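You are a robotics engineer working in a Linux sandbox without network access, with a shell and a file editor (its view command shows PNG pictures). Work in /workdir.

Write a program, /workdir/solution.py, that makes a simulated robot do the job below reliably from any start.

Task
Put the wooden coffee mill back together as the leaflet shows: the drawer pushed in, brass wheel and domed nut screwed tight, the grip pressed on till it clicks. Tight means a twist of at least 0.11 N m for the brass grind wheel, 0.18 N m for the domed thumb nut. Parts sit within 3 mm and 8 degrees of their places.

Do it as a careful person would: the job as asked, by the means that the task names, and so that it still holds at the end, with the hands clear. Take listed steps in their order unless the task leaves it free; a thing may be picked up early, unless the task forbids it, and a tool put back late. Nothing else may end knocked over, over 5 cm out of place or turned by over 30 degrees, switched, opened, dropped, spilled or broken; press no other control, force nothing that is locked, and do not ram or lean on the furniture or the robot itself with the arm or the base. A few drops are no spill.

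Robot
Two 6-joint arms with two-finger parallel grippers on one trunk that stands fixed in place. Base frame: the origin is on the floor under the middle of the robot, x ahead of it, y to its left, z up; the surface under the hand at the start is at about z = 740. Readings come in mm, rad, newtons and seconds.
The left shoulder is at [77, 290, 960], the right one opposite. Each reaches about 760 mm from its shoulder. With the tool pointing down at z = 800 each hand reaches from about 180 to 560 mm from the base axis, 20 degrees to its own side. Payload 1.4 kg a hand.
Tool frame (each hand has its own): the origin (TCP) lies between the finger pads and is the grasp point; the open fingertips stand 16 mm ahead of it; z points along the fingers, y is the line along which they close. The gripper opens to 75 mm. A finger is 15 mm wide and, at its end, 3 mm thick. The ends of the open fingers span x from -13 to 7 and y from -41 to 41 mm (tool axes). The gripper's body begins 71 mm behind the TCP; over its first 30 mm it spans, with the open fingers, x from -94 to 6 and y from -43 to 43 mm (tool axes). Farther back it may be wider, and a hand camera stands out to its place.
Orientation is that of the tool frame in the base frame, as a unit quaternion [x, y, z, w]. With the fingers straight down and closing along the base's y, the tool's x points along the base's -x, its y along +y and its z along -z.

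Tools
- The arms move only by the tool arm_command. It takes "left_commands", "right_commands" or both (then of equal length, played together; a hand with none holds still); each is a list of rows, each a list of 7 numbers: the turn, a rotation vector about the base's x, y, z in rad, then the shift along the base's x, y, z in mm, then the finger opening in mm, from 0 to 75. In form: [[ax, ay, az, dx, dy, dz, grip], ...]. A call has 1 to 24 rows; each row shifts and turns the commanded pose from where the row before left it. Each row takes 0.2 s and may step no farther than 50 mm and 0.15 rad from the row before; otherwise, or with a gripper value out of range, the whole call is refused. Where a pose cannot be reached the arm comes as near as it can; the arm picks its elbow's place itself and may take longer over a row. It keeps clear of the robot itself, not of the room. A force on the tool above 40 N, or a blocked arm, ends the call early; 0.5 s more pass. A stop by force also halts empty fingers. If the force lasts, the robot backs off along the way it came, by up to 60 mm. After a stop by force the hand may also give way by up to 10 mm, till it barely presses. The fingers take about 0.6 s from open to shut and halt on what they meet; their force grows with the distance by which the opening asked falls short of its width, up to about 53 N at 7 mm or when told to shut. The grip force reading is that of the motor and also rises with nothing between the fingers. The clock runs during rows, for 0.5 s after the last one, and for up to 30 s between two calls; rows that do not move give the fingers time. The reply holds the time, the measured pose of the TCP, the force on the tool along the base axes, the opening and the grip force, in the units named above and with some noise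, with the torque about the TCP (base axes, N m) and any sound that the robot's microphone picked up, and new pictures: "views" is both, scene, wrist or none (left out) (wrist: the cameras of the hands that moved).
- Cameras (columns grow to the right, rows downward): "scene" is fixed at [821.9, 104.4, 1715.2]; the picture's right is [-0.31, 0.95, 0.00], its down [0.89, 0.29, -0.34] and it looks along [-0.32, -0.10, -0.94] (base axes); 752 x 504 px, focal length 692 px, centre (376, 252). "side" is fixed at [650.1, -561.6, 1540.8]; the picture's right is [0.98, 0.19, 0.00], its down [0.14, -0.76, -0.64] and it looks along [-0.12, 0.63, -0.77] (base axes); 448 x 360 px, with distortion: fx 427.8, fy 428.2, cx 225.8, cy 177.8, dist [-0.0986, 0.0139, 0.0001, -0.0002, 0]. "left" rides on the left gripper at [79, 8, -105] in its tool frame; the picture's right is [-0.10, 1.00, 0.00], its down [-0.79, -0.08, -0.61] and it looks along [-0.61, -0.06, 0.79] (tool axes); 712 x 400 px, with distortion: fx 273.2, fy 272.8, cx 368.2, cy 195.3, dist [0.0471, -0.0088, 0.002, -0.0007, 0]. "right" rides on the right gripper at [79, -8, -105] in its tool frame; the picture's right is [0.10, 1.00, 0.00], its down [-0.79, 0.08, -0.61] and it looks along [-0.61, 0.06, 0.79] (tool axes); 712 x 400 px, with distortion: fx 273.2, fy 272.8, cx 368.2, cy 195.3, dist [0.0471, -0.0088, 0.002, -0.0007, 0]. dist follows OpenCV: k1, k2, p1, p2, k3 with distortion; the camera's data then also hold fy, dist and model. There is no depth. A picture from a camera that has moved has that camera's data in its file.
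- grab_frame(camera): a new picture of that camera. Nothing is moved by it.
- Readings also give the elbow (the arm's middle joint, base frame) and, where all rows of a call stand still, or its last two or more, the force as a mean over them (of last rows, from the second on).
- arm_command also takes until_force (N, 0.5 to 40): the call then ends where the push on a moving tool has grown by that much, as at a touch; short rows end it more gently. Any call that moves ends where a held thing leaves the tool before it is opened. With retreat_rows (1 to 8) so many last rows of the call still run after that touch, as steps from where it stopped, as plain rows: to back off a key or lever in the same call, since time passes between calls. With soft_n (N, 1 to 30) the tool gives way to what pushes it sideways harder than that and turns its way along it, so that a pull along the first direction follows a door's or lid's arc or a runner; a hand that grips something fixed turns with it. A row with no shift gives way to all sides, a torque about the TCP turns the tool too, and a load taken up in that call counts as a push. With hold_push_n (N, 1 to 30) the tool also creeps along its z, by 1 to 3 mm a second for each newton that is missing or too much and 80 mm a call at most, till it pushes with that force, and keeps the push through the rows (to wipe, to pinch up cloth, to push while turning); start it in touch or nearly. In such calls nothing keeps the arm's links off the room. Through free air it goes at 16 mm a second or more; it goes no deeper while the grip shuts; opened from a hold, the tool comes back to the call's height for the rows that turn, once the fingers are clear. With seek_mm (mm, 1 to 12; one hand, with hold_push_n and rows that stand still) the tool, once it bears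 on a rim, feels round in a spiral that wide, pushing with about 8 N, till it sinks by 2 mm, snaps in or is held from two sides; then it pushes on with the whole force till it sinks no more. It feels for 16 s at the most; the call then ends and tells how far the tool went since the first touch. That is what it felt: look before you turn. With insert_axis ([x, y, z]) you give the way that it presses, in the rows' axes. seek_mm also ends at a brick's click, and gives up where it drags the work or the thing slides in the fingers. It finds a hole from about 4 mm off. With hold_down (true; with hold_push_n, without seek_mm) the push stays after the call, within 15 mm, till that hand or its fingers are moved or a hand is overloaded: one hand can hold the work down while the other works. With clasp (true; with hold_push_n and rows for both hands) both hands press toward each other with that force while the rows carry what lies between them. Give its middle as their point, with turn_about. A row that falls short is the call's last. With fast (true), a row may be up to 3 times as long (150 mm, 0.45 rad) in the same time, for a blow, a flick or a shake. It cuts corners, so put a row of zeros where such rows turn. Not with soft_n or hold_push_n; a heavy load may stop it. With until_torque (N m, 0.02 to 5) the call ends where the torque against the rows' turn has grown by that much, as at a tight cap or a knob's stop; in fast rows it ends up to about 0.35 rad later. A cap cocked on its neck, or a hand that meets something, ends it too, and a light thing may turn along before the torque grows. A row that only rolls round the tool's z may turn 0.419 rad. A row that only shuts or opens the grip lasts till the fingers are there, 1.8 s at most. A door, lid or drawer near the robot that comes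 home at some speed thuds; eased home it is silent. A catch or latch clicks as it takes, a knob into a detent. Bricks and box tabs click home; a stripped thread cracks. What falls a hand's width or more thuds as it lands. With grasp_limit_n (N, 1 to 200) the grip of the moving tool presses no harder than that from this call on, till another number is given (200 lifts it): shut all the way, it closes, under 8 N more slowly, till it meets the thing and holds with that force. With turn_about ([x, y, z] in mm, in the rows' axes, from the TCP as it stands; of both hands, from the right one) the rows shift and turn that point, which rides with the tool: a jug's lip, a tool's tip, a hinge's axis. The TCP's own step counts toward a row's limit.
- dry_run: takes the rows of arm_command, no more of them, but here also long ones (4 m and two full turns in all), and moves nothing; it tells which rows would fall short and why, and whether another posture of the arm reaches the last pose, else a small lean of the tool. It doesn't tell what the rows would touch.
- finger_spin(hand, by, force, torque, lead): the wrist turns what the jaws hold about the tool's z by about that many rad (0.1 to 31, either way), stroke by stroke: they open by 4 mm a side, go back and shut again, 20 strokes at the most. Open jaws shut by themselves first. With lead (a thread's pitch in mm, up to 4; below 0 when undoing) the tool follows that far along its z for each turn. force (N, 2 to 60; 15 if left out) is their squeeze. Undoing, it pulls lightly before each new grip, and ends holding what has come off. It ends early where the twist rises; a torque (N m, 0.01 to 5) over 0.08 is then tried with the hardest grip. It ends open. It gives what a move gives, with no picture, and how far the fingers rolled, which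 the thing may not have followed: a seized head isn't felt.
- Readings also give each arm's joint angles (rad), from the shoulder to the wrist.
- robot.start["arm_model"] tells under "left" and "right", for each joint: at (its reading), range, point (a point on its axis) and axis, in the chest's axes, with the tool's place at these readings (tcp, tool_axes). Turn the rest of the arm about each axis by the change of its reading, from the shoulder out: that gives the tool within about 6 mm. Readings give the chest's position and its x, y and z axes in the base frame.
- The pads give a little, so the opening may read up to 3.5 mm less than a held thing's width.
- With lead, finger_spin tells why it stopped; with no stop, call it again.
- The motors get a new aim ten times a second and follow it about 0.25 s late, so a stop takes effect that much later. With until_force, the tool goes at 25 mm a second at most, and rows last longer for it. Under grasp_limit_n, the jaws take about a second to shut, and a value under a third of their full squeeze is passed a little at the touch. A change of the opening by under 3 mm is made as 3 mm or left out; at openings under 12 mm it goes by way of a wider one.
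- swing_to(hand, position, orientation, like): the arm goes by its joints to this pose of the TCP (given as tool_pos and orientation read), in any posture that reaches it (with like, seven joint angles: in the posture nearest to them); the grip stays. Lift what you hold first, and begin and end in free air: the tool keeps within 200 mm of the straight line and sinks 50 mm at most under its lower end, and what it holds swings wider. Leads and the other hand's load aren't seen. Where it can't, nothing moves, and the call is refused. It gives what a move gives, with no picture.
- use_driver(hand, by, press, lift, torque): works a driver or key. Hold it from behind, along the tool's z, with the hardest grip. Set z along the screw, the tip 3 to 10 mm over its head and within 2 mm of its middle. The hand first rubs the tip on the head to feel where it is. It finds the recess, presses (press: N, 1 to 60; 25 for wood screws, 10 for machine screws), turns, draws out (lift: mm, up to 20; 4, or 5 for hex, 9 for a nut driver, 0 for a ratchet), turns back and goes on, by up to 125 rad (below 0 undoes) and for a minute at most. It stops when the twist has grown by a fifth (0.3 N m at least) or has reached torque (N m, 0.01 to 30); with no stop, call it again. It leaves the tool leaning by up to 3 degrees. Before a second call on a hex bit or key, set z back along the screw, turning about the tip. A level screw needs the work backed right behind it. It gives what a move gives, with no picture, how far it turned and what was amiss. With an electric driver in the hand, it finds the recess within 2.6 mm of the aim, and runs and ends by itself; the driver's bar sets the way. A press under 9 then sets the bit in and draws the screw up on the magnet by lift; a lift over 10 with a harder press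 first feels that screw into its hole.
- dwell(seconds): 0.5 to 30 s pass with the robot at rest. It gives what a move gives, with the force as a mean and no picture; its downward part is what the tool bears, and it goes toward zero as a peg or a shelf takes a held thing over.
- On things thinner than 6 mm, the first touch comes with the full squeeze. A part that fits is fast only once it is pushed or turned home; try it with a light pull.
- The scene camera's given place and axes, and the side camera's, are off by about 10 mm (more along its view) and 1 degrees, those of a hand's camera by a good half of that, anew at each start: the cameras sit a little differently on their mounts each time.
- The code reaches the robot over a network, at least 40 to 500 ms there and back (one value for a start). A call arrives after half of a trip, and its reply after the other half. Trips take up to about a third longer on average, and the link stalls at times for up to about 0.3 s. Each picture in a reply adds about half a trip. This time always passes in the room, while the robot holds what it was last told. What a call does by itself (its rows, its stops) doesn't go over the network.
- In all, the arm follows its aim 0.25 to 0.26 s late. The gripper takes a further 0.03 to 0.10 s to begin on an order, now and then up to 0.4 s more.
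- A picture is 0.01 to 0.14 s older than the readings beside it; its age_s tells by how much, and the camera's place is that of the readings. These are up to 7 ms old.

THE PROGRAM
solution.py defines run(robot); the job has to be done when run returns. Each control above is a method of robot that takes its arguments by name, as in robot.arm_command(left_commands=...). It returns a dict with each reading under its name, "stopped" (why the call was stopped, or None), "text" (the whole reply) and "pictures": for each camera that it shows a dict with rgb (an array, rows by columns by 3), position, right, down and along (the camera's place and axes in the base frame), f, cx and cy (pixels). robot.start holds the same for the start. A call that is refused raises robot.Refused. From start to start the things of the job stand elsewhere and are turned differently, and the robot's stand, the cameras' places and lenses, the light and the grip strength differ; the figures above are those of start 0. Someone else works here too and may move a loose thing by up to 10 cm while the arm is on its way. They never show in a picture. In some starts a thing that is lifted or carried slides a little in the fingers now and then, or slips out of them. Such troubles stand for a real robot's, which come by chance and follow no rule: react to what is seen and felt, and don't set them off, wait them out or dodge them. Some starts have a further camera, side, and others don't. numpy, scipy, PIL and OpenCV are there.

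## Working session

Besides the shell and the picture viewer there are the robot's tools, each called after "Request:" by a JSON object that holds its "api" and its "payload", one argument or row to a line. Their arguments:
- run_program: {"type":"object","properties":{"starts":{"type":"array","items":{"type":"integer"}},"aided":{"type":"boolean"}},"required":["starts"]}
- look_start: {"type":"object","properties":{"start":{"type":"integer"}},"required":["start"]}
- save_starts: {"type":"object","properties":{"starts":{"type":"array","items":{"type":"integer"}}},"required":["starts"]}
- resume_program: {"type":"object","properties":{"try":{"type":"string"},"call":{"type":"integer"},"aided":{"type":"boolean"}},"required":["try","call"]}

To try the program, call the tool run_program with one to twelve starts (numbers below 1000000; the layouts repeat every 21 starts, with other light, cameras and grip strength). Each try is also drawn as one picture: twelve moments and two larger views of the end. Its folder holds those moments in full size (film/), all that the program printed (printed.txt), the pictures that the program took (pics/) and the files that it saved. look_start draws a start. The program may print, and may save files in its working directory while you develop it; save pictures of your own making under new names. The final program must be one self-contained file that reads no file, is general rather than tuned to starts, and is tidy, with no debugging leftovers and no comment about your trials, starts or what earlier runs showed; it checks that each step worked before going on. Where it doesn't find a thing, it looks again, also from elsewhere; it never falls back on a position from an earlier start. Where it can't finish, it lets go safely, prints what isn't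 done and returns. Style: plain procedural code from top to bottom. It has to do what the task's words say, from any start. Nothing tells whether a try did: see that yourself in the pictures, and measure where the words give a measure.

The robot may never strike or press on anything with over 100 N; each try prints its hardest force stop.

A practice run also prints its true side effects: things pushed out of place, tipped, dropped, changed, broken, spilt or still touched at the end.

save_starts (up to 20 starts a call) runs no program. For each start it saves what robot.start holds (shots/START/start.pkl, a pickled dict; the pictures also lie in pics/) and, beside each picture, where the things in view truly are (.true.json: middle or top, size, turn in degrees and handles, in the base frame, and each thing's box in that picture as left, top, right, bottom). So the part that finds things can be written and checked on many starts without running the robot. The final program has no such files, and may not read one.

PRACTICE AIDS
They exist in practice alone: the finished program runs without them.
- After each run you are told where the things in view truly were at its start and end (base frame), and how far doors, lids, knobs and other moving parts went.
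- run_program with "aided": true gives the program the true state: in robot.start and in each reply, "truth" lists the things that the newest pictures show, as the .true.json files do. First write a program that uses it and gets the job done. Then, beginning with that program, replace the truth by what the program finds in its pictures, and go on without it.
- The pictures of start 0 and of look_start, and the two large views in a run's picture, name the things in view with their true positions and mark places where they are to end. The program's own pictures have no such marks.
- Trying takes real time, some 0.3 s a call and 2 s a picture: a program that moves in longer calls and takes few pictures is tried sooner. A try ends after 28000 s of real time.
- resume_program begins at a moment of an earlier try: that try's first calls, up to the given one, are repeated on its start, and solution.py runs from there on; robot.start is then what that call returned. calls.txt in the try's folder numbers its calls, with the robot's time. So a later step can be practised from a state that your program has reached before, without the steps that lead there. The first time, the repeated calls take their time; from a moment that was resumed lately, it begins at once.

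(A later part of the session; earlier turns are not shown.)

View /workdir/v/sc0.png

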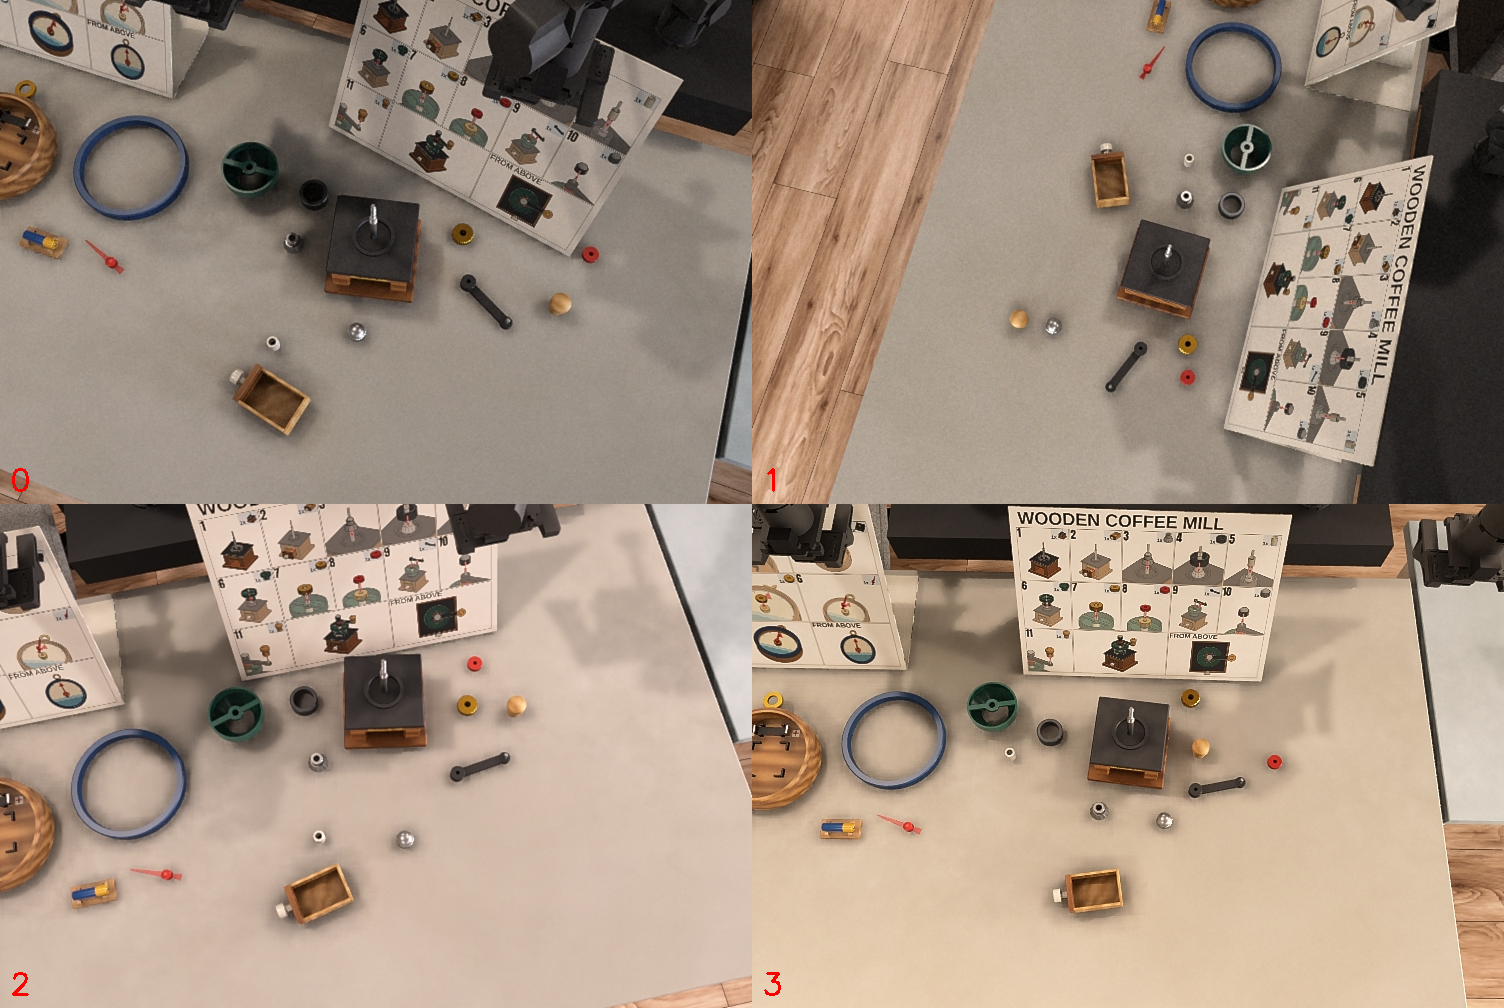

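View /workdir/v/sc1.png

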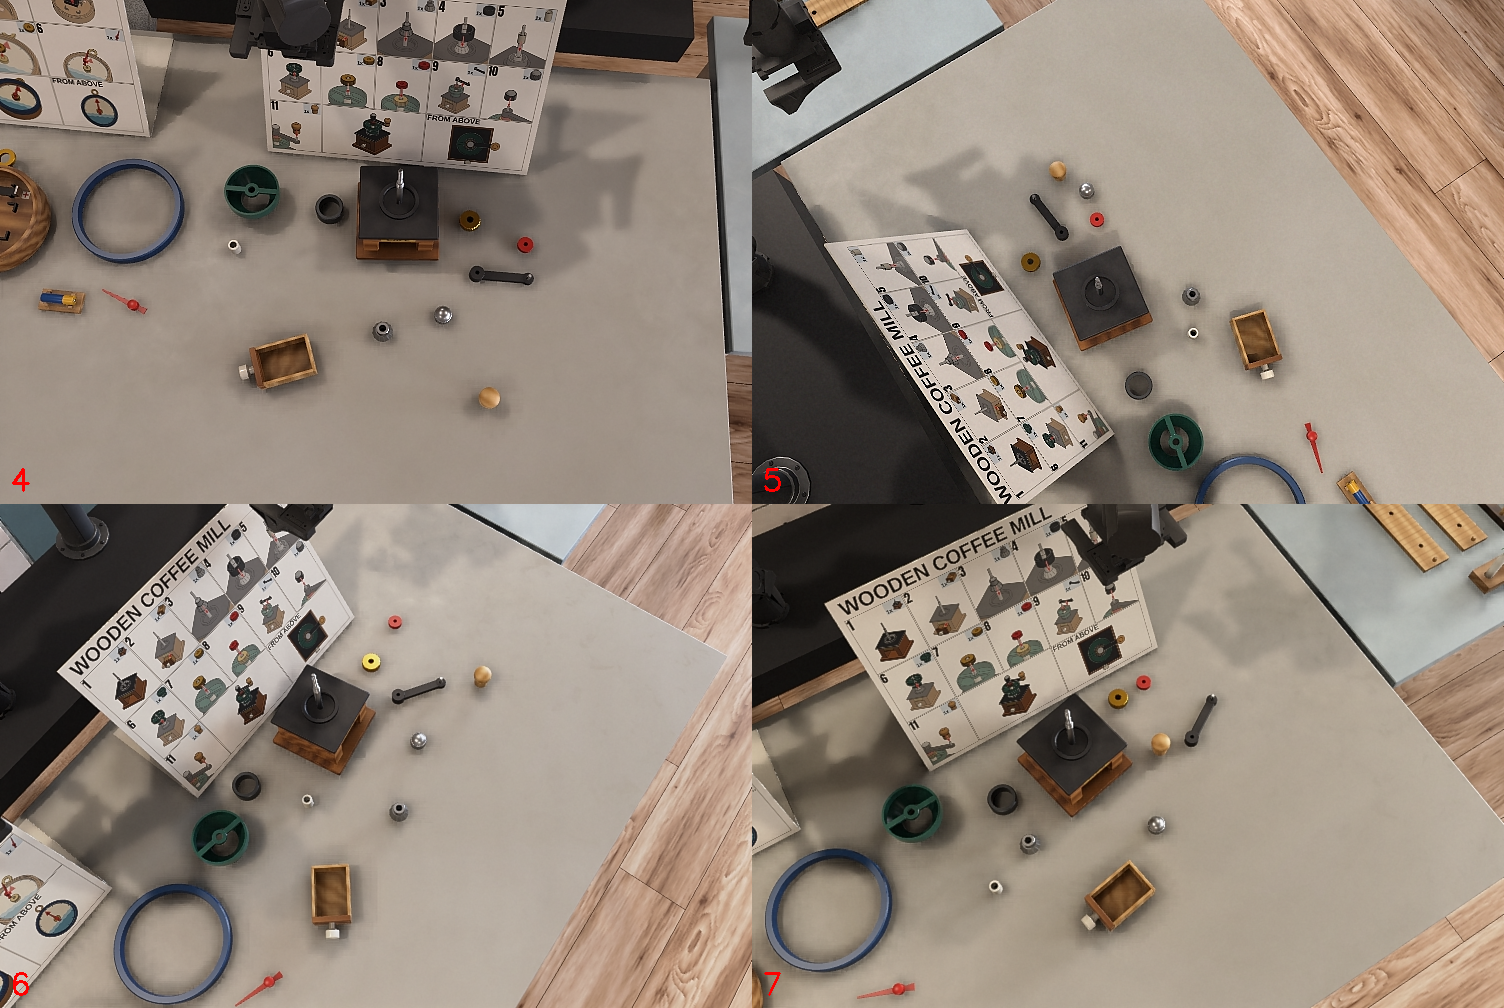

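```bash
cd /workdir; python3 -c "
import cv2, numpy as np
im=cv2.imread('shots/3/pics/000_scene.png')
c=im[0:190,250:550]
cv2.imwrite('v/a.png',cv2.resize(c,None,fx=5,fy=5,interpolation=cv2.INTER_CUBIC))
"
cat > solution.py <<'E'
def run(robot):
    print([a for a in dir(robot) if not a.startswith('_')])
    r = robot.grab_frame(camera='scene')
    print(r.keys()); print(r['text'])
    r = robot.dry_run(left_commands=[[0,0,0,300,0,-100,75],[0,0,0,100,0,-100,75],[0,0,0,100,0,0,75]])
    print(r.keys()); print(r['text'])
    r = robot.arm_command(left_commands=[[0,0,0,0,0,20,75],[0,0,0,30,0,0,75],[0,0,0,0,0,0,75],[0,0,0,0,0,0,75]])
    print(r.keys()); print(r['text'])
    r = robot.dwell(seconds=0.5)
    print(r.keys()); print(r['text'])
E
```

```text
(no output)
```

View /workdir/v/a.png

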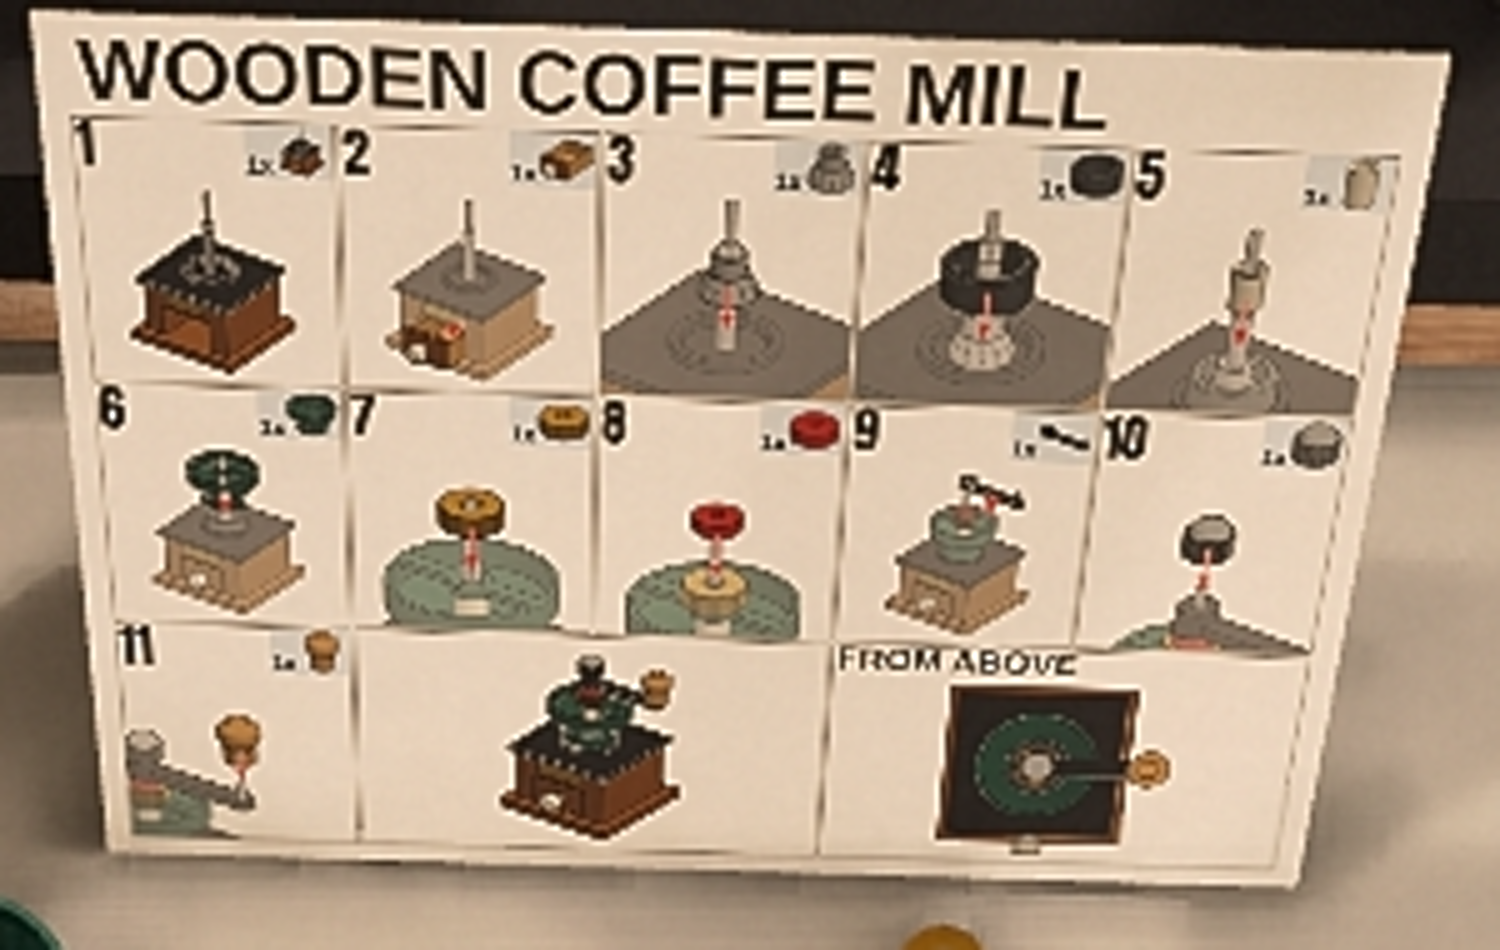

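Request:
{"api": "run_program", "payload": {
  "starts": [0],
  "aided": true
}}

```text
start 0: the program ran to its end; ended at 3 s after 4 calls; force stops 0; side effects: none; picture: runs/002_start0/film.png
truly, at the start (base frame, mm): table mill box middle [503.0, -16.0, 835.0], turned 102.0 degrees; cone burr middle [523.0, -135.0, 753.0], turned 94.0 degrees; ring burr middle [442.0, -133.0, 750.0], turned 84.0 degrees; white sleeve middle [674.0, -105.0, 751.0], turned 97.0 degrees; green hopper middle [447.0, -230.0, 764.0], turned 93.0 degrees; red lock ring middle [395.0, 284.0, 744.0], turned 73.0 degrees; black crank middle [516.0, 160.0, 751.0], turned 61.0 degrees; grounds tray middle [744.0, -86.0, 759.0], turned -12.0 degrees; brass grind wheel middle [427.0, 97.0, 746.0], turned 78.0 degrees; domed thumb nut middle [619.0, -1.0, 751.0], turned 74.0 degrees; wooden crank grip middle [489.0, 257.0, 759.0], turned 98.0 degrees; leaflet middle [271.0, 70.0, 873.0], turned 78.0 degrees; blue clock rim middle [490.0, -415.0, 749.0], turned 90.0 degrees; leaflet middle [261.0, -620.0, 873.0], turned 90.0 degrees; red clock hand middle [634.0, -393.0, 746.0], turned 160.0 degrees
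truly, at the end (base frame, mm): table mill box middle [503.0, -16.0, 835.0], turned 102.0 degrees; cone burr middle [523.0, -135.0, 753.0], turned 94.0 degrees; ring burr middle [442.0, -133.0, 750.0], turned 84.0 degrees; white sleeve middle [674.0, -105.0, 751.0], turned 97.0 degrees; green hopper middle [447.0, -230.0, 764.0], turned 93.0 degrees; red lock ring middle [395.0, 284.0, 744.0], turned 73.0 degrees; black crank middle [516.0, 160.0, 751.0], turned 61.0 degrees; grounds tray middle [744.0, -86.0, 759.0], turned -12.0 degrees; brass grind wheel middle [427.0, 97.0, 746.0], turned 78.0 degrees; domed thumb nut middle [619.0, -1.0, 751.0], turned 74.0 degrees; wooden crank grip middle [489.0, 257.0, 759.0], turned 98.0 degrees; leaflet middle [271.0, 70.0, 873.0], turned 78.0 degrees; blue clock rim middle [490.0, -415.0, 749.0], turned 90.0 degrees; leaflet middle [261.0, -620.0, 873.0], turned 90.0 degrees; red clock hand middle [634.0, -393.0, 746.0], turned 160.0 degrees
eys(['stopped', 'text', 'time_s', 'left_tool_pos', 'left_orientation', 'left_force', 'left_mean force', 'left_torque', 'left_finger_gap', 'left_grasp_force', 'left_joint angles', 'left_elbow', 'right_tool_pos', 'right_orientation', 'right_force', 'right_mean force', 'right_torque', 'right_finger_gap', 'right_grasp_force', 'right_joint angles', 'right_elbow', "left joints allow a turn about the tool's z of", 'chest position', 'chest axes', 'truth', 'pictures'])
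time_s: 1.8
left_tool_pos: [332.9, 136.4, 1014.0]
left_orientation: [0.002, 1.0, 0.002, 0.0]
left_force: [-1.1, 0.0, -1.2]
left_mean force: [-1.25, 0.49, -0.98]
left_torque: [-0.02, 0.01, 0.01]
left_finger_gap: 75.0
left_grasp_force: 0.0
left_joint angles: [0.478, 0.344, 0.0, 1.285, 1.515, 1.574, 0.475]
left_elbow: [157.1, 250.1, 1209.0]
right_tool_pos: [307.1, -299.2, 994.7]
right_orientation: [-0.001, 1.0, 0.002, 0.002]
right_force: [-0.9, 0.0, -0.8]
right_mean force: [0.26, -0.01, 0.24]
right_torque: [0.0, 0.02, -0.01]
right_finger_gap: 75.0
right_grasp_force: 0.1
right_joint angles: [0.002, 0.07, 0.0, 1.693, 1.375, 1.567, 0.0]
right_elbow: [99.0, -299.9, 1223.0]
left joints allow a turn about the tool's z of: [2.618, -1.571]
chest position: [-0.0, -0.0, 960.1]
chest axes: [[1.0, 0.0, 0.0], [0.0, 1.0, 0.0], [0.0, 0.0, 1.0]]
dict_keys(['stopped', 'text', 'time_s', 'left_tool_pos', 'left_orientation', 'left_force', 'left_mean force', 'left_torque', 'left_finger_gap', 'left_grasp_force', 'left_joint angles', 'left_elbow', 'right_tool_pos', 'right_orientation', 'right_force', 'right_mean force', 'right_torque', 'right_finger_gap', 'right_grasp_force', 'right_joint angles', 'right_elbow', 'chest position', 'chest axes', 'truth', 'pictures'])
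time_s: 3.0
left_tool_pos: [332.9, 136.4, 1014.0]
left_orientation: [0.001, 1.0, 0.002, 0.0]
left_force: [-0.8, -0.4, -0.8]
left_mean force: [-0.78, 0.06, -0.61]
left_torque: [0.0, -0.01, 0.0]
left_finger_gap: 75.0
left_grasp_force: 0.1
left_joint angles: [0.478, 0.344, 0.0, 1.285, 1.515, 1.574, 0.475]
left_elbow: [157.1, 250.1, 1209.0]
right_tool_pos: [307.1, -299.2, 994.7]
right_orientation: [-0.001, 1.0, 0.002, 0.002]
right_force: [0.0, -0.1, -0.7]
right_mean force: [0.13, 0.07, -0.05]
right_torque: [-0.05, 0.02, 0.04]
right_finger_gap: 75.0
right_grasp_force: 0.2
right_joint angles: [0.002, 0.07, 0.0, 1.693, 1.375, 1.567, 0.0]
right_elbow: [99.0, -299.9, 1223.0]
chest position: [-0.0, -0.0, 960.1]
chest axes: [[1.0, 0.0, 0.0], [0.0, 1.0, 0.0], [0.0, 0.0, 1.0]]
```

View /workdir/runs/002_start0/film.png

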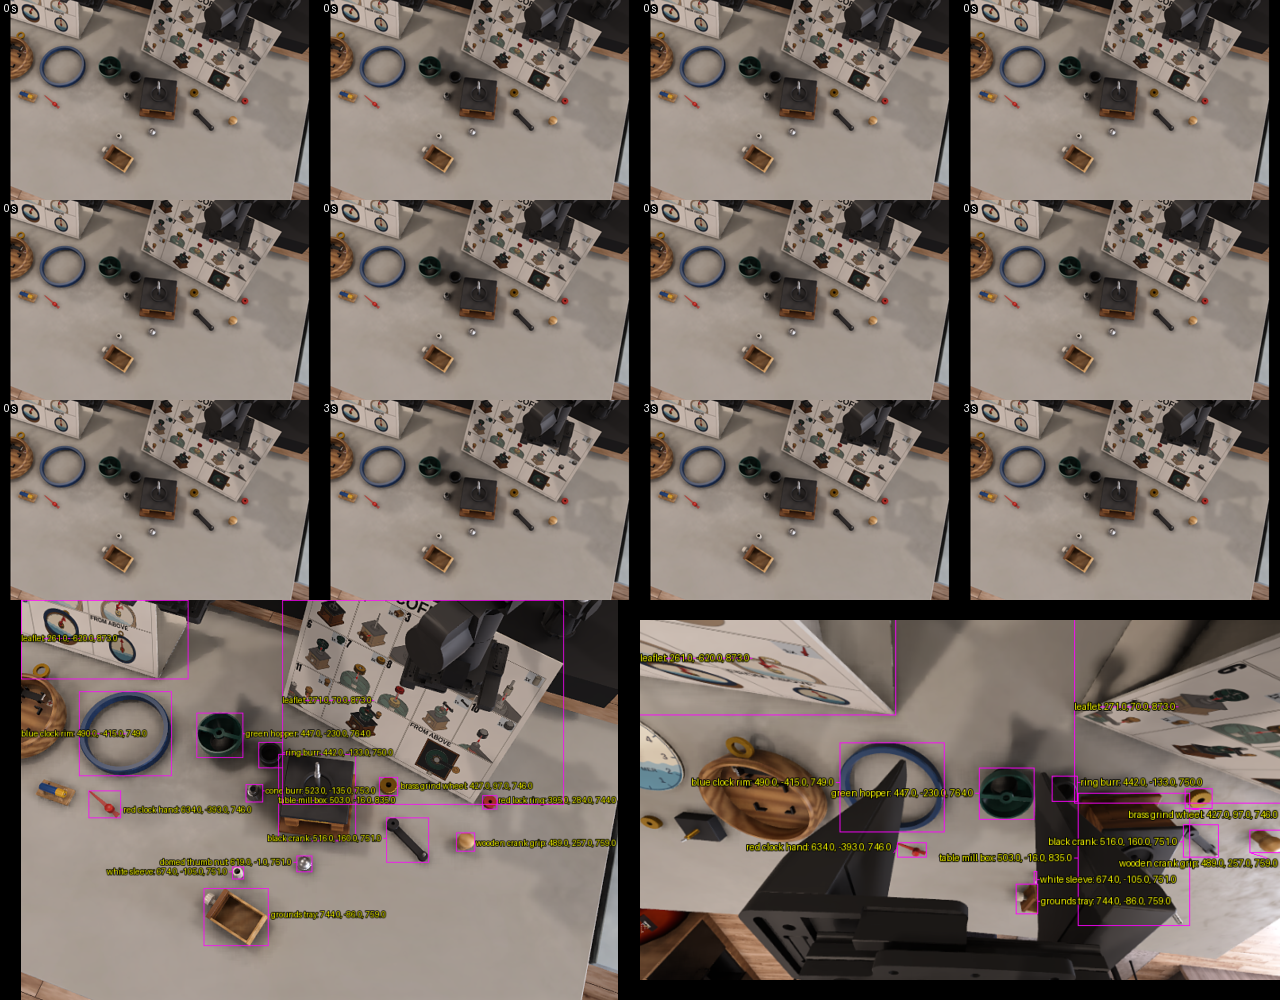

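```bash
cd /workdir; ls -R runs/002_start0; head -60 runs/002_start0/printed.txt; cat runs/002_start0/calls.txt
```

```text
runs/002_start0:
calls.txt
film
film.png
pics
printed.txt
solution.py

runs/002_start0/film:
00_0s.png
01_0s.png
02_0s.png
03_0s.png
04_0s.png
05_0s.png
06_0s.png
07_0s.png
08_0s.png
09_3s.png
10_3s.png
11_3s.png

runs/002_start0/pics:
000_left.json
000_left.png
000_right.json
000_right.png
000_scene.json
000_scene.png
000_side.json
000_side.png
001_scene.json
001_scene.png
['Refused', 'start']
dict_keys(['stopped', 'text', 'taken', 'truth', 'pictures'])
taken
dict_keys(['stopped', 'text', 'left hand would fall short', 'truth', 'pictures'])
left hand would fall short: row 1, 2, 3 (row 1: joint 4 at its end (1 is at the shoulder); short by 159.0 mm and 0.0 rad; no clear posture reaches the last pose from here)
dict_keys(['stopped', 'text', 'time_s', 'left_tool_pos', 'left_orientation', 'left_force', 'left_mean force', 'left_torque', 'left_finger_gap', 'left_grasp_force', 'left_joint angles', 'left_elbow', 'right_tool_pos', 'right_orientation', 'right_force', 'right_mean force', 'right_torque', 'right_finger_gap', 'right_grasp_force', 'right_joint angles', 'right_elbow', "left joints allow a turn about the tool's z of", 'chest position', 'chest axes', 'truth', 'pictures'])
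time_s: 1.8
left_tool_pos: [332.9, 136.4, 1014.0]
left_orientation: [0.002, 1.0, 0.002, 0.0]
left_force: [-1.1, 0.0, -1.2]
left_mean force: [-1.25, 0.49, -0.98]
left_torque: [-0.02, 0.01, 0.01]
left_finger_gap: 75.0
left_grasp_force: 0.0
left_joint angles: [0.478, 0.344, 0.0, 1.285, 1.515, 1.574, 0.475]
left_elbow: [157.1, 250.1, 1209.0]
right_tool_pos: [307.1, -299.2, 994.7]
right_orientation: [-0.001, 1.0, 0.002, 0.002]
right_force: [-0.9, 0.0, -0.8]
right_mean force: [0.26, -0.01, 0.24]
right_torque: [0.0, 0.02, -0.01]
right_finger_gap: 75.0
right_grasp_force: 0.1
right_joint angles: [0.002, 0.07, 0.0, 1.693, 1.375, 1.567, 0.0]
right_elbow: [99.0, -299.9, 1223.0]
left joints allow a turn about the tool's z of: [2.618, -1.571]
chest position: [-0.0, -0.0, 960.1]
chest axes: [[1.0, 0.0, 0.0], [0.0, 1.0, 0.0], [0.0, 0.0, 1.0]]
dict_keys(['stopped', 'text', 'time_s', 'left_tool_pos', 'left_orientation', 'left_force', 'left_mean force', 'left_torque', 'left_finger_gap', 'left_grasp_force', 'left_joint angles', 'left_elbow', 'right_tool_pos', 'right_orientation', 'right_force', 'right_mean force', 'right_torque', 'right_finger_gap', 'right_grasp_force', 'right_joint angles', 'right_elbow', 'chest position', 'chest axes', 'truth', 'pictures'])
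time_s: 3.0
left_tool_pos: [332.9, 136.4, 1014.0]
left_orientation: [0.001, 1.0, 0.002, 0.0]
left_force: [-0.8, -0.4, -0.8]
left_mean force: [-0.78, 0.06, -0.61]
left_torque: [0.0, -0.01, 0.0]
left_finger_gap: 75.0
left_grasp_force: 0.1
left_joint angles: [0.478, 0.344, 0.0, 1.285, 1.515, 1.574, 0.475]
left_elbow: [157.1, 250.1, 1209.0]
right_tool_pos: [307.1, -299.2, 994.7]
right_orientation: [-0.001, 1.0, 0.002, 0.002]
right_force: [0.0, -0.1, -0.7]
right_mean force: [0.13, 0.07, -0.05]
right_torque: [-0.05, 0.02, 0.04]
right_finger_gap: 75.0
right_grasp_force: 0.2
right_joint angles: [0.002, 0.07, 0.0, 1.693, 1.375, 1.567, 0.0]
right_elbow: [99.0, -299.9, 1223.0]
chest position: [-0.0, -0.0, 960.1]
chest axes: [[1.0, 0.0, 0.0], [0.0, 1.0, 0.0], [0.0, 0.0, 1.0]]
1 0.1 s grab_frame
2 0.4 s dry_run
3 1.8 s arm_command
4 3.0 s dwell
```

```bash
mkdir -p /workdir/dev; cd /workdir/dev; cat > kin0.py <<'E'
import numpy as np, pickle, json
from scipy.spatial.transform import Rotation as Rot
def load(i): return pickle.load(open(f'/workdir/shots/{i}/start.pkl','rb'))
def truth(i):
    T={}
    for c in ['scene','left','right','side']:
        try:
            for t in json.load(open(f'/workdir/shots/{i}/pics/000_{c}.true.json'))['things']:
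                n=t['name']
                if n=='leaflet' and t['centre'][1]<-400: n='leaflet2'
                T[n]=t
        except FileNotFoundError: pass
    return T
def fk(m,q):
    R=np.eye(3); t=np.zeros(3); pts=[];axs=[]
    for a,p,w,x in zip(m['at'],m['point'],m['axis'],q):
        p=np.array(p);w=np.array(w)
        pts.append(R@p+t); axs.append(R@w)
        if np.linalg.norm(w)<.5: continue
        r=Rot.from_rotvec(w/np.linalg.norm(w)*(x-a)).as_matrix()
        t=t+R@(p-r@p); R=R@r
    return R@np.array(m['tcp'])+t, R@np.array(m['tool_axes']).T, np.array(pts), np.array(axs)
if __name__=='__main__':
    np.set_printoptions(precision=2,suppress=True,linewidth=150)
    for i in (0,1,5):
        s=load(i)
        for h in ('left','right'):
            m=s['arm_model'][h]
            p,R,pts,axs=fk(m,[0,0,0,np.pi/2,np.pi/2,np.pi/2,0])
            print(i,h,p,R.ravel()); print(pts.ravel()); print(axs.ravel())
            print(m['range'])
    for i in range(20):
        T=truth(i); s=load(i)
        out=[]
        for n,hand in [('table mill box',-1),('table mill box',1),('grounds tray',-1),('cone burr',-1),('white sleeve',-1),('domed thumb nut',1),('wooden crank grip',1)]:
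            c=T[n]['centre']; out.append('%s %d/%d'%(n.split()[-1],np.hypot(c[0]-60,c[1]-300*hand),np.degrees(np.arctan2(c[1]-300*hand,c[0]-60))))
        print(i,out, {k:(round(v['f'],1),v['rgb'].shape[:2]) for k,v in s['pictures'].items() if k in('left','side')})
E
python3 kin0.py
```

```text
0 left [280.95 299.99  83.64] [-1.  0. -0.  0.  1. -0.  0. -0. -1.]
[ 60.   300.   -40.9   80.02 300.01  -0.    80.02 300.01  -0.    80.01 299.97 264.04 325.02 299.96 323.94 364.57 299.98 249.99 324.97 299.99 214.64]
[ 0.  0. -1.  0.  1.  0.  0.  0.  0.  0.  1. -0.  0.  1. -0.  1. -0. -0.  0.  0.  1.]
[[-2.58309, 3.01942], [-1.53589, 2.05949], [0.0, 0.0], [0.03491, 3.05433], [-1.53589, 1.53589], [0.03491, 3.10669], [-2.05949, 2.05949]]
0 right [ 281.01 -300.06   83.67] [-1. -0.  0. -0.  1. -0. -0. -0. -1.]
[  60.   -300.    -40.9    80.   -300.02   -0.     80.   -300.02   -0.     80.   -299.94  263.96  324.94 -300.    323.96  364.45 -300.05  249.96
  324.96 -300.02  214.66]
[ 0.  0.  1.  0.  1.  0.  0.  0.  0.  0.  1.  0.  0.  1. -0. -1.  0. -0.  0. -0. -1.]
[[-2.58309, 3.01942], [-1.53589, 2.05949], [0.0, 0.0], [0.03491, 3.05433], [-1.53589, 1.53589], [0.03491, 3.10669], [-2.05949, 2.05949]]
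1 left [281.06 299.97  83.64] [-1.  0.  0.  0.  1. -0. -0. -0. -1.]
[ 60.   300.   -40.9   80.03 299.95   0.    80.03 299.95   0.    79.97 299.96 264.01 324.96 299.98 324.03 364.47 299.99 250.02 325.01 300.   214.73]
[ 0.  0. -1. -0.  1.  0.  0.  0.  0. -0.  1. -0. -0.  1. -0.  1.  0.  0. -0.  0.  1.]
[[-2.58309, 3.01942], [-1.53589, 2.05949], [0.0, 0.0], [0.03491, 3.05433], [-1.53589, 1.53589], [0.03491, 3.10669], [-2.05949, 2.05949]]
1 right [ 281.03 -299.95   83.65] [-1. -0. -0. -0.  1. -0.  0. -0. -1.]
[  60.   -300.    -40.9    79.94 -299.98    0.     79.94 -299.98    0.     80.07 -299.97  264.05  325.01 -300.04  324.02  364.52 -299.94  249.97
  325.06 -300.    214.71]
[ 0.  0.  1. -0.  1.  0.  0.  0.  0. -0.  1. -0. -0.  1. -0. -1. -0.  0. -0. -0. -1.]
[[-2.58309, 3.01942], [-1.53589, 2.05949], [0.0, 0.0], [0.03491, 3.05433], [-1.53589, 1.53589], [0.03491, 3.10669], [-2.05949, 2.05949]]
5 left [280.99 300.07  83.72] [-1. -0.  0. -0.  1.  0. -0.  0. -1.]
[ 60.   300.   -40.9   79.97 300.02   0.    79.97 300.02   0.    79.95 299.98 264.01 324.96 299.93 324.06 364.45 299.97 250.01 324.93 300.   214.75]
[ 0.  0. -1.  0.  1.  0.  0.  0.  0.  0.  1.  0.  0.  1. -0.  1. -0.  0. -0. -0.  1.]
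[[-2.58309, 3.01942], [-1.53589, 2.05949], [0.0, 0.0], [0.03491, 3.05433], [-1.53589, 1.53589], [0.03491, 3.10669], [-2.05949, 2.05949]]
5 right [ 280.97 -299.96   83.66] [-1. -0.  0. -0.  1.  0. -0.  0. -1.]
[  60.   -300.    -40.9    80.   -299.97    0.     80.   -299.97    0.     79.95 -299.98  264.05  324.95 -299.94  324.03  364.52 -299.99  249.99
  325.01 -299.97  214.73]
[ 0.  0.  1.  0.  1.  0.  0.  0.  0.  0.  1.  0.  0.  1.  0. -1.  0. -0.  0.  0. -1.]
[[-2.58309, 3.01942], [-1.53589, 2.05949], [0.0, 0.0], [0.03491, 3.05433], [-1.53589, 1.53589], [0.03491, 3.10669], [-2.05949, 2.05949]]
0 ['box 526/32', 'box 544/-35', 'tray 716/17', 'burr 491/19', 'sleeve 644/17', 'nut 634/-28', 'grip 431/-5'] {'left': (273.2, (400, 712)), 'side': (427.8, (360, 448))}
1 ['box 544/31', 'box 560/-34', 'tray 611/13', 'burr 481/18', 'sleeve 474/9', 'nut 645/-16', 'grip 697/-14'] {'left': (273.2, (400, 712)), 'side': (440.6, (360, 448))}
2 ['box 489/36', 'box 497/-38', 'tray 669/11', 'burr 488/20', 'sleeve 592/15', 'nut 680/-28', 'grip 449/-13'] {'left': (273.2, (400, 712)), 'side': (440.6, (360, 448))}
3 ['box 524/33', 'box 540/-35', 'tray 717/17', 'burr 596/23', 'sleeve 461/10', 'nut 619/-24', 'grip 483/-23'] {'left': (273.2, (400, 712)), 'side': (440.6, (360, 448))}
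4 ['box 508/37', 'box 497/-35', 'tray 665/13', 'burr 655/27', 'sleeve 478/7', 'nut 585/-21', 'grip 677/-11'] {'left': (273.2, (400, 712)), 'side': (440.6, (360, 448))}
5 ['box 513/34', 'box 525/-36', 'tray 596/8', 'burr 590/21', 'sleeve 540/17', 'nut 524/-15', 'grip 490/-9'] {'left': (273.2, (400, 712)), 'side': (440.6, (360, 448))}
6 ['box 496/36', 'box 505/-37', 'tray 590/6', 'burr 635/22', 'sleeve 490/20', 'nut 592/-23', 'grip 572/-8'] {'left': (273.2, (400, 712)), 'side': (403.7, (360, 448))}
7 ['box 506/35', 'box 511/-36', 'tray 671/20', 'burr 519/19', 'sleeve 533/11', 'nut 614/-23', 'grip 490/-21'] {'left': (273.2, (400, 712)), 'side': (440.6, (360, 448))}
8 ['box 523/32', 'box 542/-35', 'tray 660/16', 'burr 493/17', 'sleeve 502/6', 'nut 613/-14', 'grip 553/-4'] {'left': (273.2, (400, 712)), 'side': (440.6, (360, 448))}
9 ['box 507/33', 'box 529/-37', 'tray 589/7', 'burr 611/25', 'sleeve 518/12', 'nut 682/-21', 'grip 542/-20'] {'left': (273.2, (400, 712)), 'side': (440.6, (360, 448))}
10 ['box 555/32', 'box 557/-32', 'tray 668/11', 'burr 466/21', 'sleeve 501/7', 'nut 616/-19', 'grip 453/-1'] {'left': (273.2, (400, 712)), 'side': (440.6, (360, 448))}
11 ['box 490/34', 'box 518/-38', 'tray 597/14', 'burr 473/20', 'sleeve 464/10', 'nut 577/-27', 'grip 683/-14'] {'left': (273.2, (400, 712)), 'side': (440.6, (360, 448))}
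12 ['box 479/36', 'box 495/-39', 'tray 660/12', 'burr 545/21', 'sleeve 386/22', 'nut 667/-21', 'grip 522/-6'] {'left': (273.2, (400, 712)), 'side': (440.6, (360, 448))}
13 ['box 494/37', 'box 491/-37', 'tray 725/17', 'burr 522/20', 'sleeve 457/11', 'nut 637/-26', 'grip 701/-18'] {'left': (273.2, (400, 712)), 'side': (440.6, (360, 448))}
14 ['box 485/37', 'box 492/-38', 'tray 568/12', 'burr 635/24', 'sleeve 478/8', 'nut 584/-30', 'grip 711/-13'] {'left': (273.2, (400, 712)), 'side': (346.1, (360, 448))}
15 ['box 502/36', 'box 505/-36', 'tray 611/20', 'burr 500/15', 'sleeve 509/9', 'nut 689/-23', 'grip 436/-8'] {'left': (273.2, (400, 712)), 'side': (440.6, (360, 448))}
16 ['box 503/36', 'box 502/-36', 'tray 679/14', 'burr 496/22', 'sleeve 542/19', 'nut 583/-20', 'grip 473/-2'] {'left': (273.2, (400, 712)), 'side': (345.0, (360, 448))}
17 ['box 487/37', 'box 488/-38', 'tray 635/8', 'burr 475/18', 'sleeve 550/16', 'nut 615/-20', 'grip 437/-3'] {'left': (273.2, (400, 712)), 'side': (440.6, (360, 448))}
18 ['box 500/37', 'box 491/-36', 'tray 686/18', 'burr 603/25', 'sleeve 488/13', 'nut 707/-24', 'grip 606/-19'] {'left': (273.2, (400, 712)), 'side': (440.6, (360, 448))}
19 ['box 504/37', 'box 498/-36', 'tray 583/11', 'burr 570/26', 'sleeve 506/18', 'nut 603/-20', 'grip 486/-1'] {'left': (273.2, (400, 712)), 'side': (440.6, (360, 448))}
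```

```bash
cd /workdir/dev; cat > x_base.py <<'E'
import numpy as np, cv2, pickle, time
from scipy.spatial.transform import Rotation as Rot
np.set_printoptions(precision=2,suppress=True,linewidth=160)
SIDE={'left':1.0,'right':-1.0}
UP=np.array([0,0,1.0])
LF=np.hypot(245,60); AF=np.arctan2(60,245)
def ik(hand,p,R):
    """canonical joints (azimuth, shoulder, elbow, wrist pitch, wrist swing, roll)"""
    x,y,z=R[:,0],R[:,1],R[:,2]
    W=p-166.3*z-44*x-np.array([60,300*SIDE[hand],960])
    a=np.arctan2(W[1],W[0]); e=np.array([np.cos(a),np.sin(a),0]); l=np.array([-e[1],e[0],0])
    s=np.arcsin(np.clip(z@l,-1,1)); pit=np.arctan2(z@e,-z[2])
    r=W@e-20-74*np.sin(pit); h=W[2]+74*np.cos(pit)
    d=np.hypot(r,h); c=(d*d-264**2-LF**2)/(2*264*LF)
    if c>1: return None
    b=np.arccos(c)
    q2=np.arctan2(r,h)-np.arctan2(LF*np.sin(b),264+LF*np.cos(b))
    q3=b+AF
    q4=np.pi-pit-q2-q3
    x0=-(np.cos(pit)*e+np.sin(pit)*UP); y0=np.cross(z,x0)
    q6=np.arctan2(x@y0,x@x0)
    return np.array([a,q2,q3,q4,s,q6])
def fk(hand,q):
    a,q2,q3,q4,s,q6=q
    e=np.array([np.cos(a),np.sin(a),0]); l=np.array([-e[1],e[0],0])
    S=np.array([60,300*SIDE[hand],960])+20*e
    E=S+264*(np.sin(q2)*e+np.cos(q2)*UP)
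    J=E+LF*(np.sin(q2+q3-AF)*e+np.cos(q2+q3-AF)*UP)
    pit=np.pi-q2-q3-q4
    u=np.sin(pit)*e-np.cos(pit)*UP
    z=np.cos(s)*u+np.sin(s)*l
    x0=-(np.cos(pit)*e+np.sin(pit)*UP); y0=np.cross(z,x0)
    x=np.cos(q6)*x0+np.sin(q6)*y0
    return J+74*u+166.3*z+44*x, np.column_stack([x,np.cross(z,x),z])
def canon(hand,j):
    g=-SIDE[hand]
    return np.array([g*j[0],j[1],j[3],j[4],-g*(j[5]-np.pi/2),g*j[6]])
def tool(h,p,roll=0.0):
    """heading, pitch in degrees"""
    h,p=np.radians(h),np.radians(p)
    e=np.array([np.cos(h),np.sin(h),0])
    z=np.sin(p)*e-np.cos(p)*UP; x=-np.cos(p)*e-np.sin(p)*UP
    return np.column_stack([x,np.cross(z,x),z])@Rot.from_rotvec([0,0,np.radians(roll)]).as_matrix()
S={}
def meas(hand,r=None):
    r=r or S['last']
    return np.array(r[hand+'_tool_pos']),Rot.from_quat(r[hand+'_orientation']).as_matrix()
def init(robot):
    S['robot']=robot; S['last']=robot.start; S['log']=[]
    S['cmd']={h:meas(h) for h in SIDE}; S['grip']={h:robot.start[h+'_finger_gap'] for h in SIDE}
def call(name,**kw):
    r=getattr(S['robot'],name)(**kw)
    if 'left_tool_pos' in r: S['last']=r
    if r.get('stopped'): print('STOPPED',name,r['stopped'])
    return r
def send(hand,poses,grip=None,**kw):
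    if grip is not None: S['grip'][hand]=grip
    p0,R0=S['cmd'][hand]; rows=[]
    for p,R in poses:
        rows.append([*map(float,Rot.from_matrix(R@R0.T).as_rotvec()),*map(float,p-p0),float(S['grip'][hand])]); p0,R0=p,R
    S['cmd'][hand]=(p0,R0)
    for i in range(0,len(rows),24):
        r=call('arm_command',**{hand+'_commands':rows[i:i+24]},**kw)
        if r['stopped']: S['cmd'][hand]=meas(hand); break
    return r
def line(hand,p,R=None,step=30,turn=0.12,**kw):
    p0,R0=S['cmd'][hand]; R=R0 if R is None else R; p=np.array(p,float)
    w=Rot.from_matrix(R@R0.T).as_rotvec()
    n=int(max(1,np.ceil(np.linalg.norm(p-p0)/step),np.ceil(np.linalg.norm(w)/turn)))
    return send(hand,[(p0+(p-p0)*k/n,Rot.from_rotvec(w*k/n).as_matrix()@R0) for k in range(1,n+1)],**kw)
def joint(hand,p,R,step=35,turn=0.12,**kw):
    q0=ik(hand,*S['cmd'][hand]); q1=ik(hand,np.array(p,float),R)
    P=[fk(hand,q0+(q1-q0)*t) for t in np.linspace(0,1,201)]
    c=np.r_[0,np.cumsum([max(np.linalg.norm(b[0]-a[0])/step,Rot.from_matrix(b[1]@a[1].T).magnitude()/turn) for a,b in zip(P,P[1:])])]
    n=int(max(1,np.ceil(c[-1])))
    ts=np.interp(np.arange(1,n+1)*c[-1]/n,c,np.linspace(0,1,201))
    return send(hand,[fk(hand,q0+(q1-q0)*t) for t in ts],**kw)
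def snap(cam,tag=''):
    r=S['robot'].grab_frame(camera=cam)
    rec={'tag':tag,'cam':cam,'pic':r['pictures'][cam],'truth':r.get('truth'),'read':{k:v for k,v in S['last'].items() if k not in('pictures','text','truth')}}
    S['log'].append(rec); return rec
def dump(): pickle.dump(S['log'],open('log.pkl','wb'))
def rep(hand,tag=''):
    p,R=meas(hand); c,C=S['cmd'][hand]; r=S['last']
    print(tag,hand,'t',r['time_s'],'p',p,'err',p-c,'rot',np.degrees(Rot.from_matrix(R@C.T).as_rotvec()),'F',r[hand+'_force'],'T',r[hand+'_torque'],'gap',r[hand+'_finger_gap'],r[hand+'_grasp_force'])
E
cat > t1.py <<'E'
from x_base import *
import kin0
s=kin0.load(0)
rng=np.random.default_rng(0)
for h in SIDE:
    m=s['arm_model'][h]
    for k in range(3):
        j=np.array(m['at'])+rng.normal(0,.3,7); j[2]=0
        p,R,_,_=kin0.fk(m,j); p=p+[0,0,960]
        q=canon(h,j); p2,R2=fk(h,q)
        print(p-p2,np.abs(R-R2).max(),ik(h,p2,R2)-q)
for h,p,R in [('left',[430,200,1080],tool(-90,40)),('right',[450,-50,1000],tool(0,0)),('right',[450,-100,1000],tool(0,20)),('left',[400,180,1050],tool(-90,50))]:
    print(np.degrees(ik(h,np.array(p,float),R)))
E
python3 t1.py
```

```text
[-0.05  0.02 -0.07] 0.00015269236912862638 [ 0. -0. -0.  0.  0.  0.]
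[-0.05 -0.01 -0.07] 0.00016110499627519648 [ 0.  0. -0.  0. -0. -0.]
[-0.03  0.01 -0.07] 0.00014954352075485788 [-0.  0. -0.  0.  0. -0.]
[ 0.05 -0.03 -0.02] 9.662130517890111e-05 [-0.  0. -0.  0.  0.  0.]
[-0.   -0.06 -0.01] 6.618967804963849e-05 [ 0. -0.  0.  0.  0.  0.]
[ 0.   -0.08 -0.05] 7.608157865834908e-05 [-0.  0. -0.  0. -0. -0.]
[ -4.14  27.59  48.9  100.04 -39.87  84.6 ]AttributeError: 'NoneType' object has no attribute 'degrees'

The above exception was the direct cause of the following exception:

Traceback (most recent call last):
  File "/workdir/dev/t1.py", line 13, in <module>
    print(np.degrees(ik(h,np.array(p,float),R)))
          ~~~~~~~~~~^^^^^^^^^^^^^^^^^^^^^^^^^^^
TypeError: loop of ufunc does not support argument 0 of type NoneType which has no callable degrees method
```

```bash
cd /workdir/dev; cat > e1.py <<'E'
def run(robot):
    init(robot)
    for h in SIDE:
        line(h,S['cmd'][h][0]+[0,0,50]); rep(h)
    joint('left',[480,200,1030],tool(-50,45)); rep('left')
    joint('left',[500,40,1020],tool(-70,45)); rep('left')
    joint('right',[450,-300,950],tool(0,0)); rep('right')
    for hh in (0,-45,-90,45,90):
        joint('right',[470,-200,920],tool(hh,0)); rep('right')
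        snap('left',f'g{hh}'); snap('scene',f'g{hh}')
    joint('right',[470,-200,920],tool(0,0)); 
    for g in (75,60,45,30,20,10,0):
        line('right',S['cmd']['right'][0],grip=g); call('dwell',seconds=0.5); rep('right'); snap('right',f'open{g}')
    snap('left','closed')
    dump()
E
cat > mk.sh <<'E'
#!/bin/bash
cd /workdir/dev; cat "$@" > ../solution.py; python3 -m py_compile ../solution.py && echo built
E
chmod +x mk.sh; ./mk.sh x_base.py e1.py; python3 -c "
from x_base import *
for h,p,R in [('left',[480,200,1030],tool(-50,45)),('left',[500,40,1020],tool(-70,45))]+[('right',[470,-200,920],tool(hh,0)) for hh in (0,-45,-90,45,90)]:
    print(np.degrees(ik(h,np.array(p,float),R)))
"
```

```text
built
[ -5.29  11.29  87.9   45.41 -29.83  34.99]
[-23.53  31.35  62.33  51.77 -30.84  36.66]
[12.42 47.13 51.92 80.95  0.   12.42]
[ 8.88 41.3  62.02 76.68  0.   53.88]
[ 7.78 32.67 76.07 71.25  0.   97.78]
[ 16.55  45.54  54.73  79.73   0.   -28.45]
[ 19.35  37.97  67.56  74.46   0.   -70.65]
```

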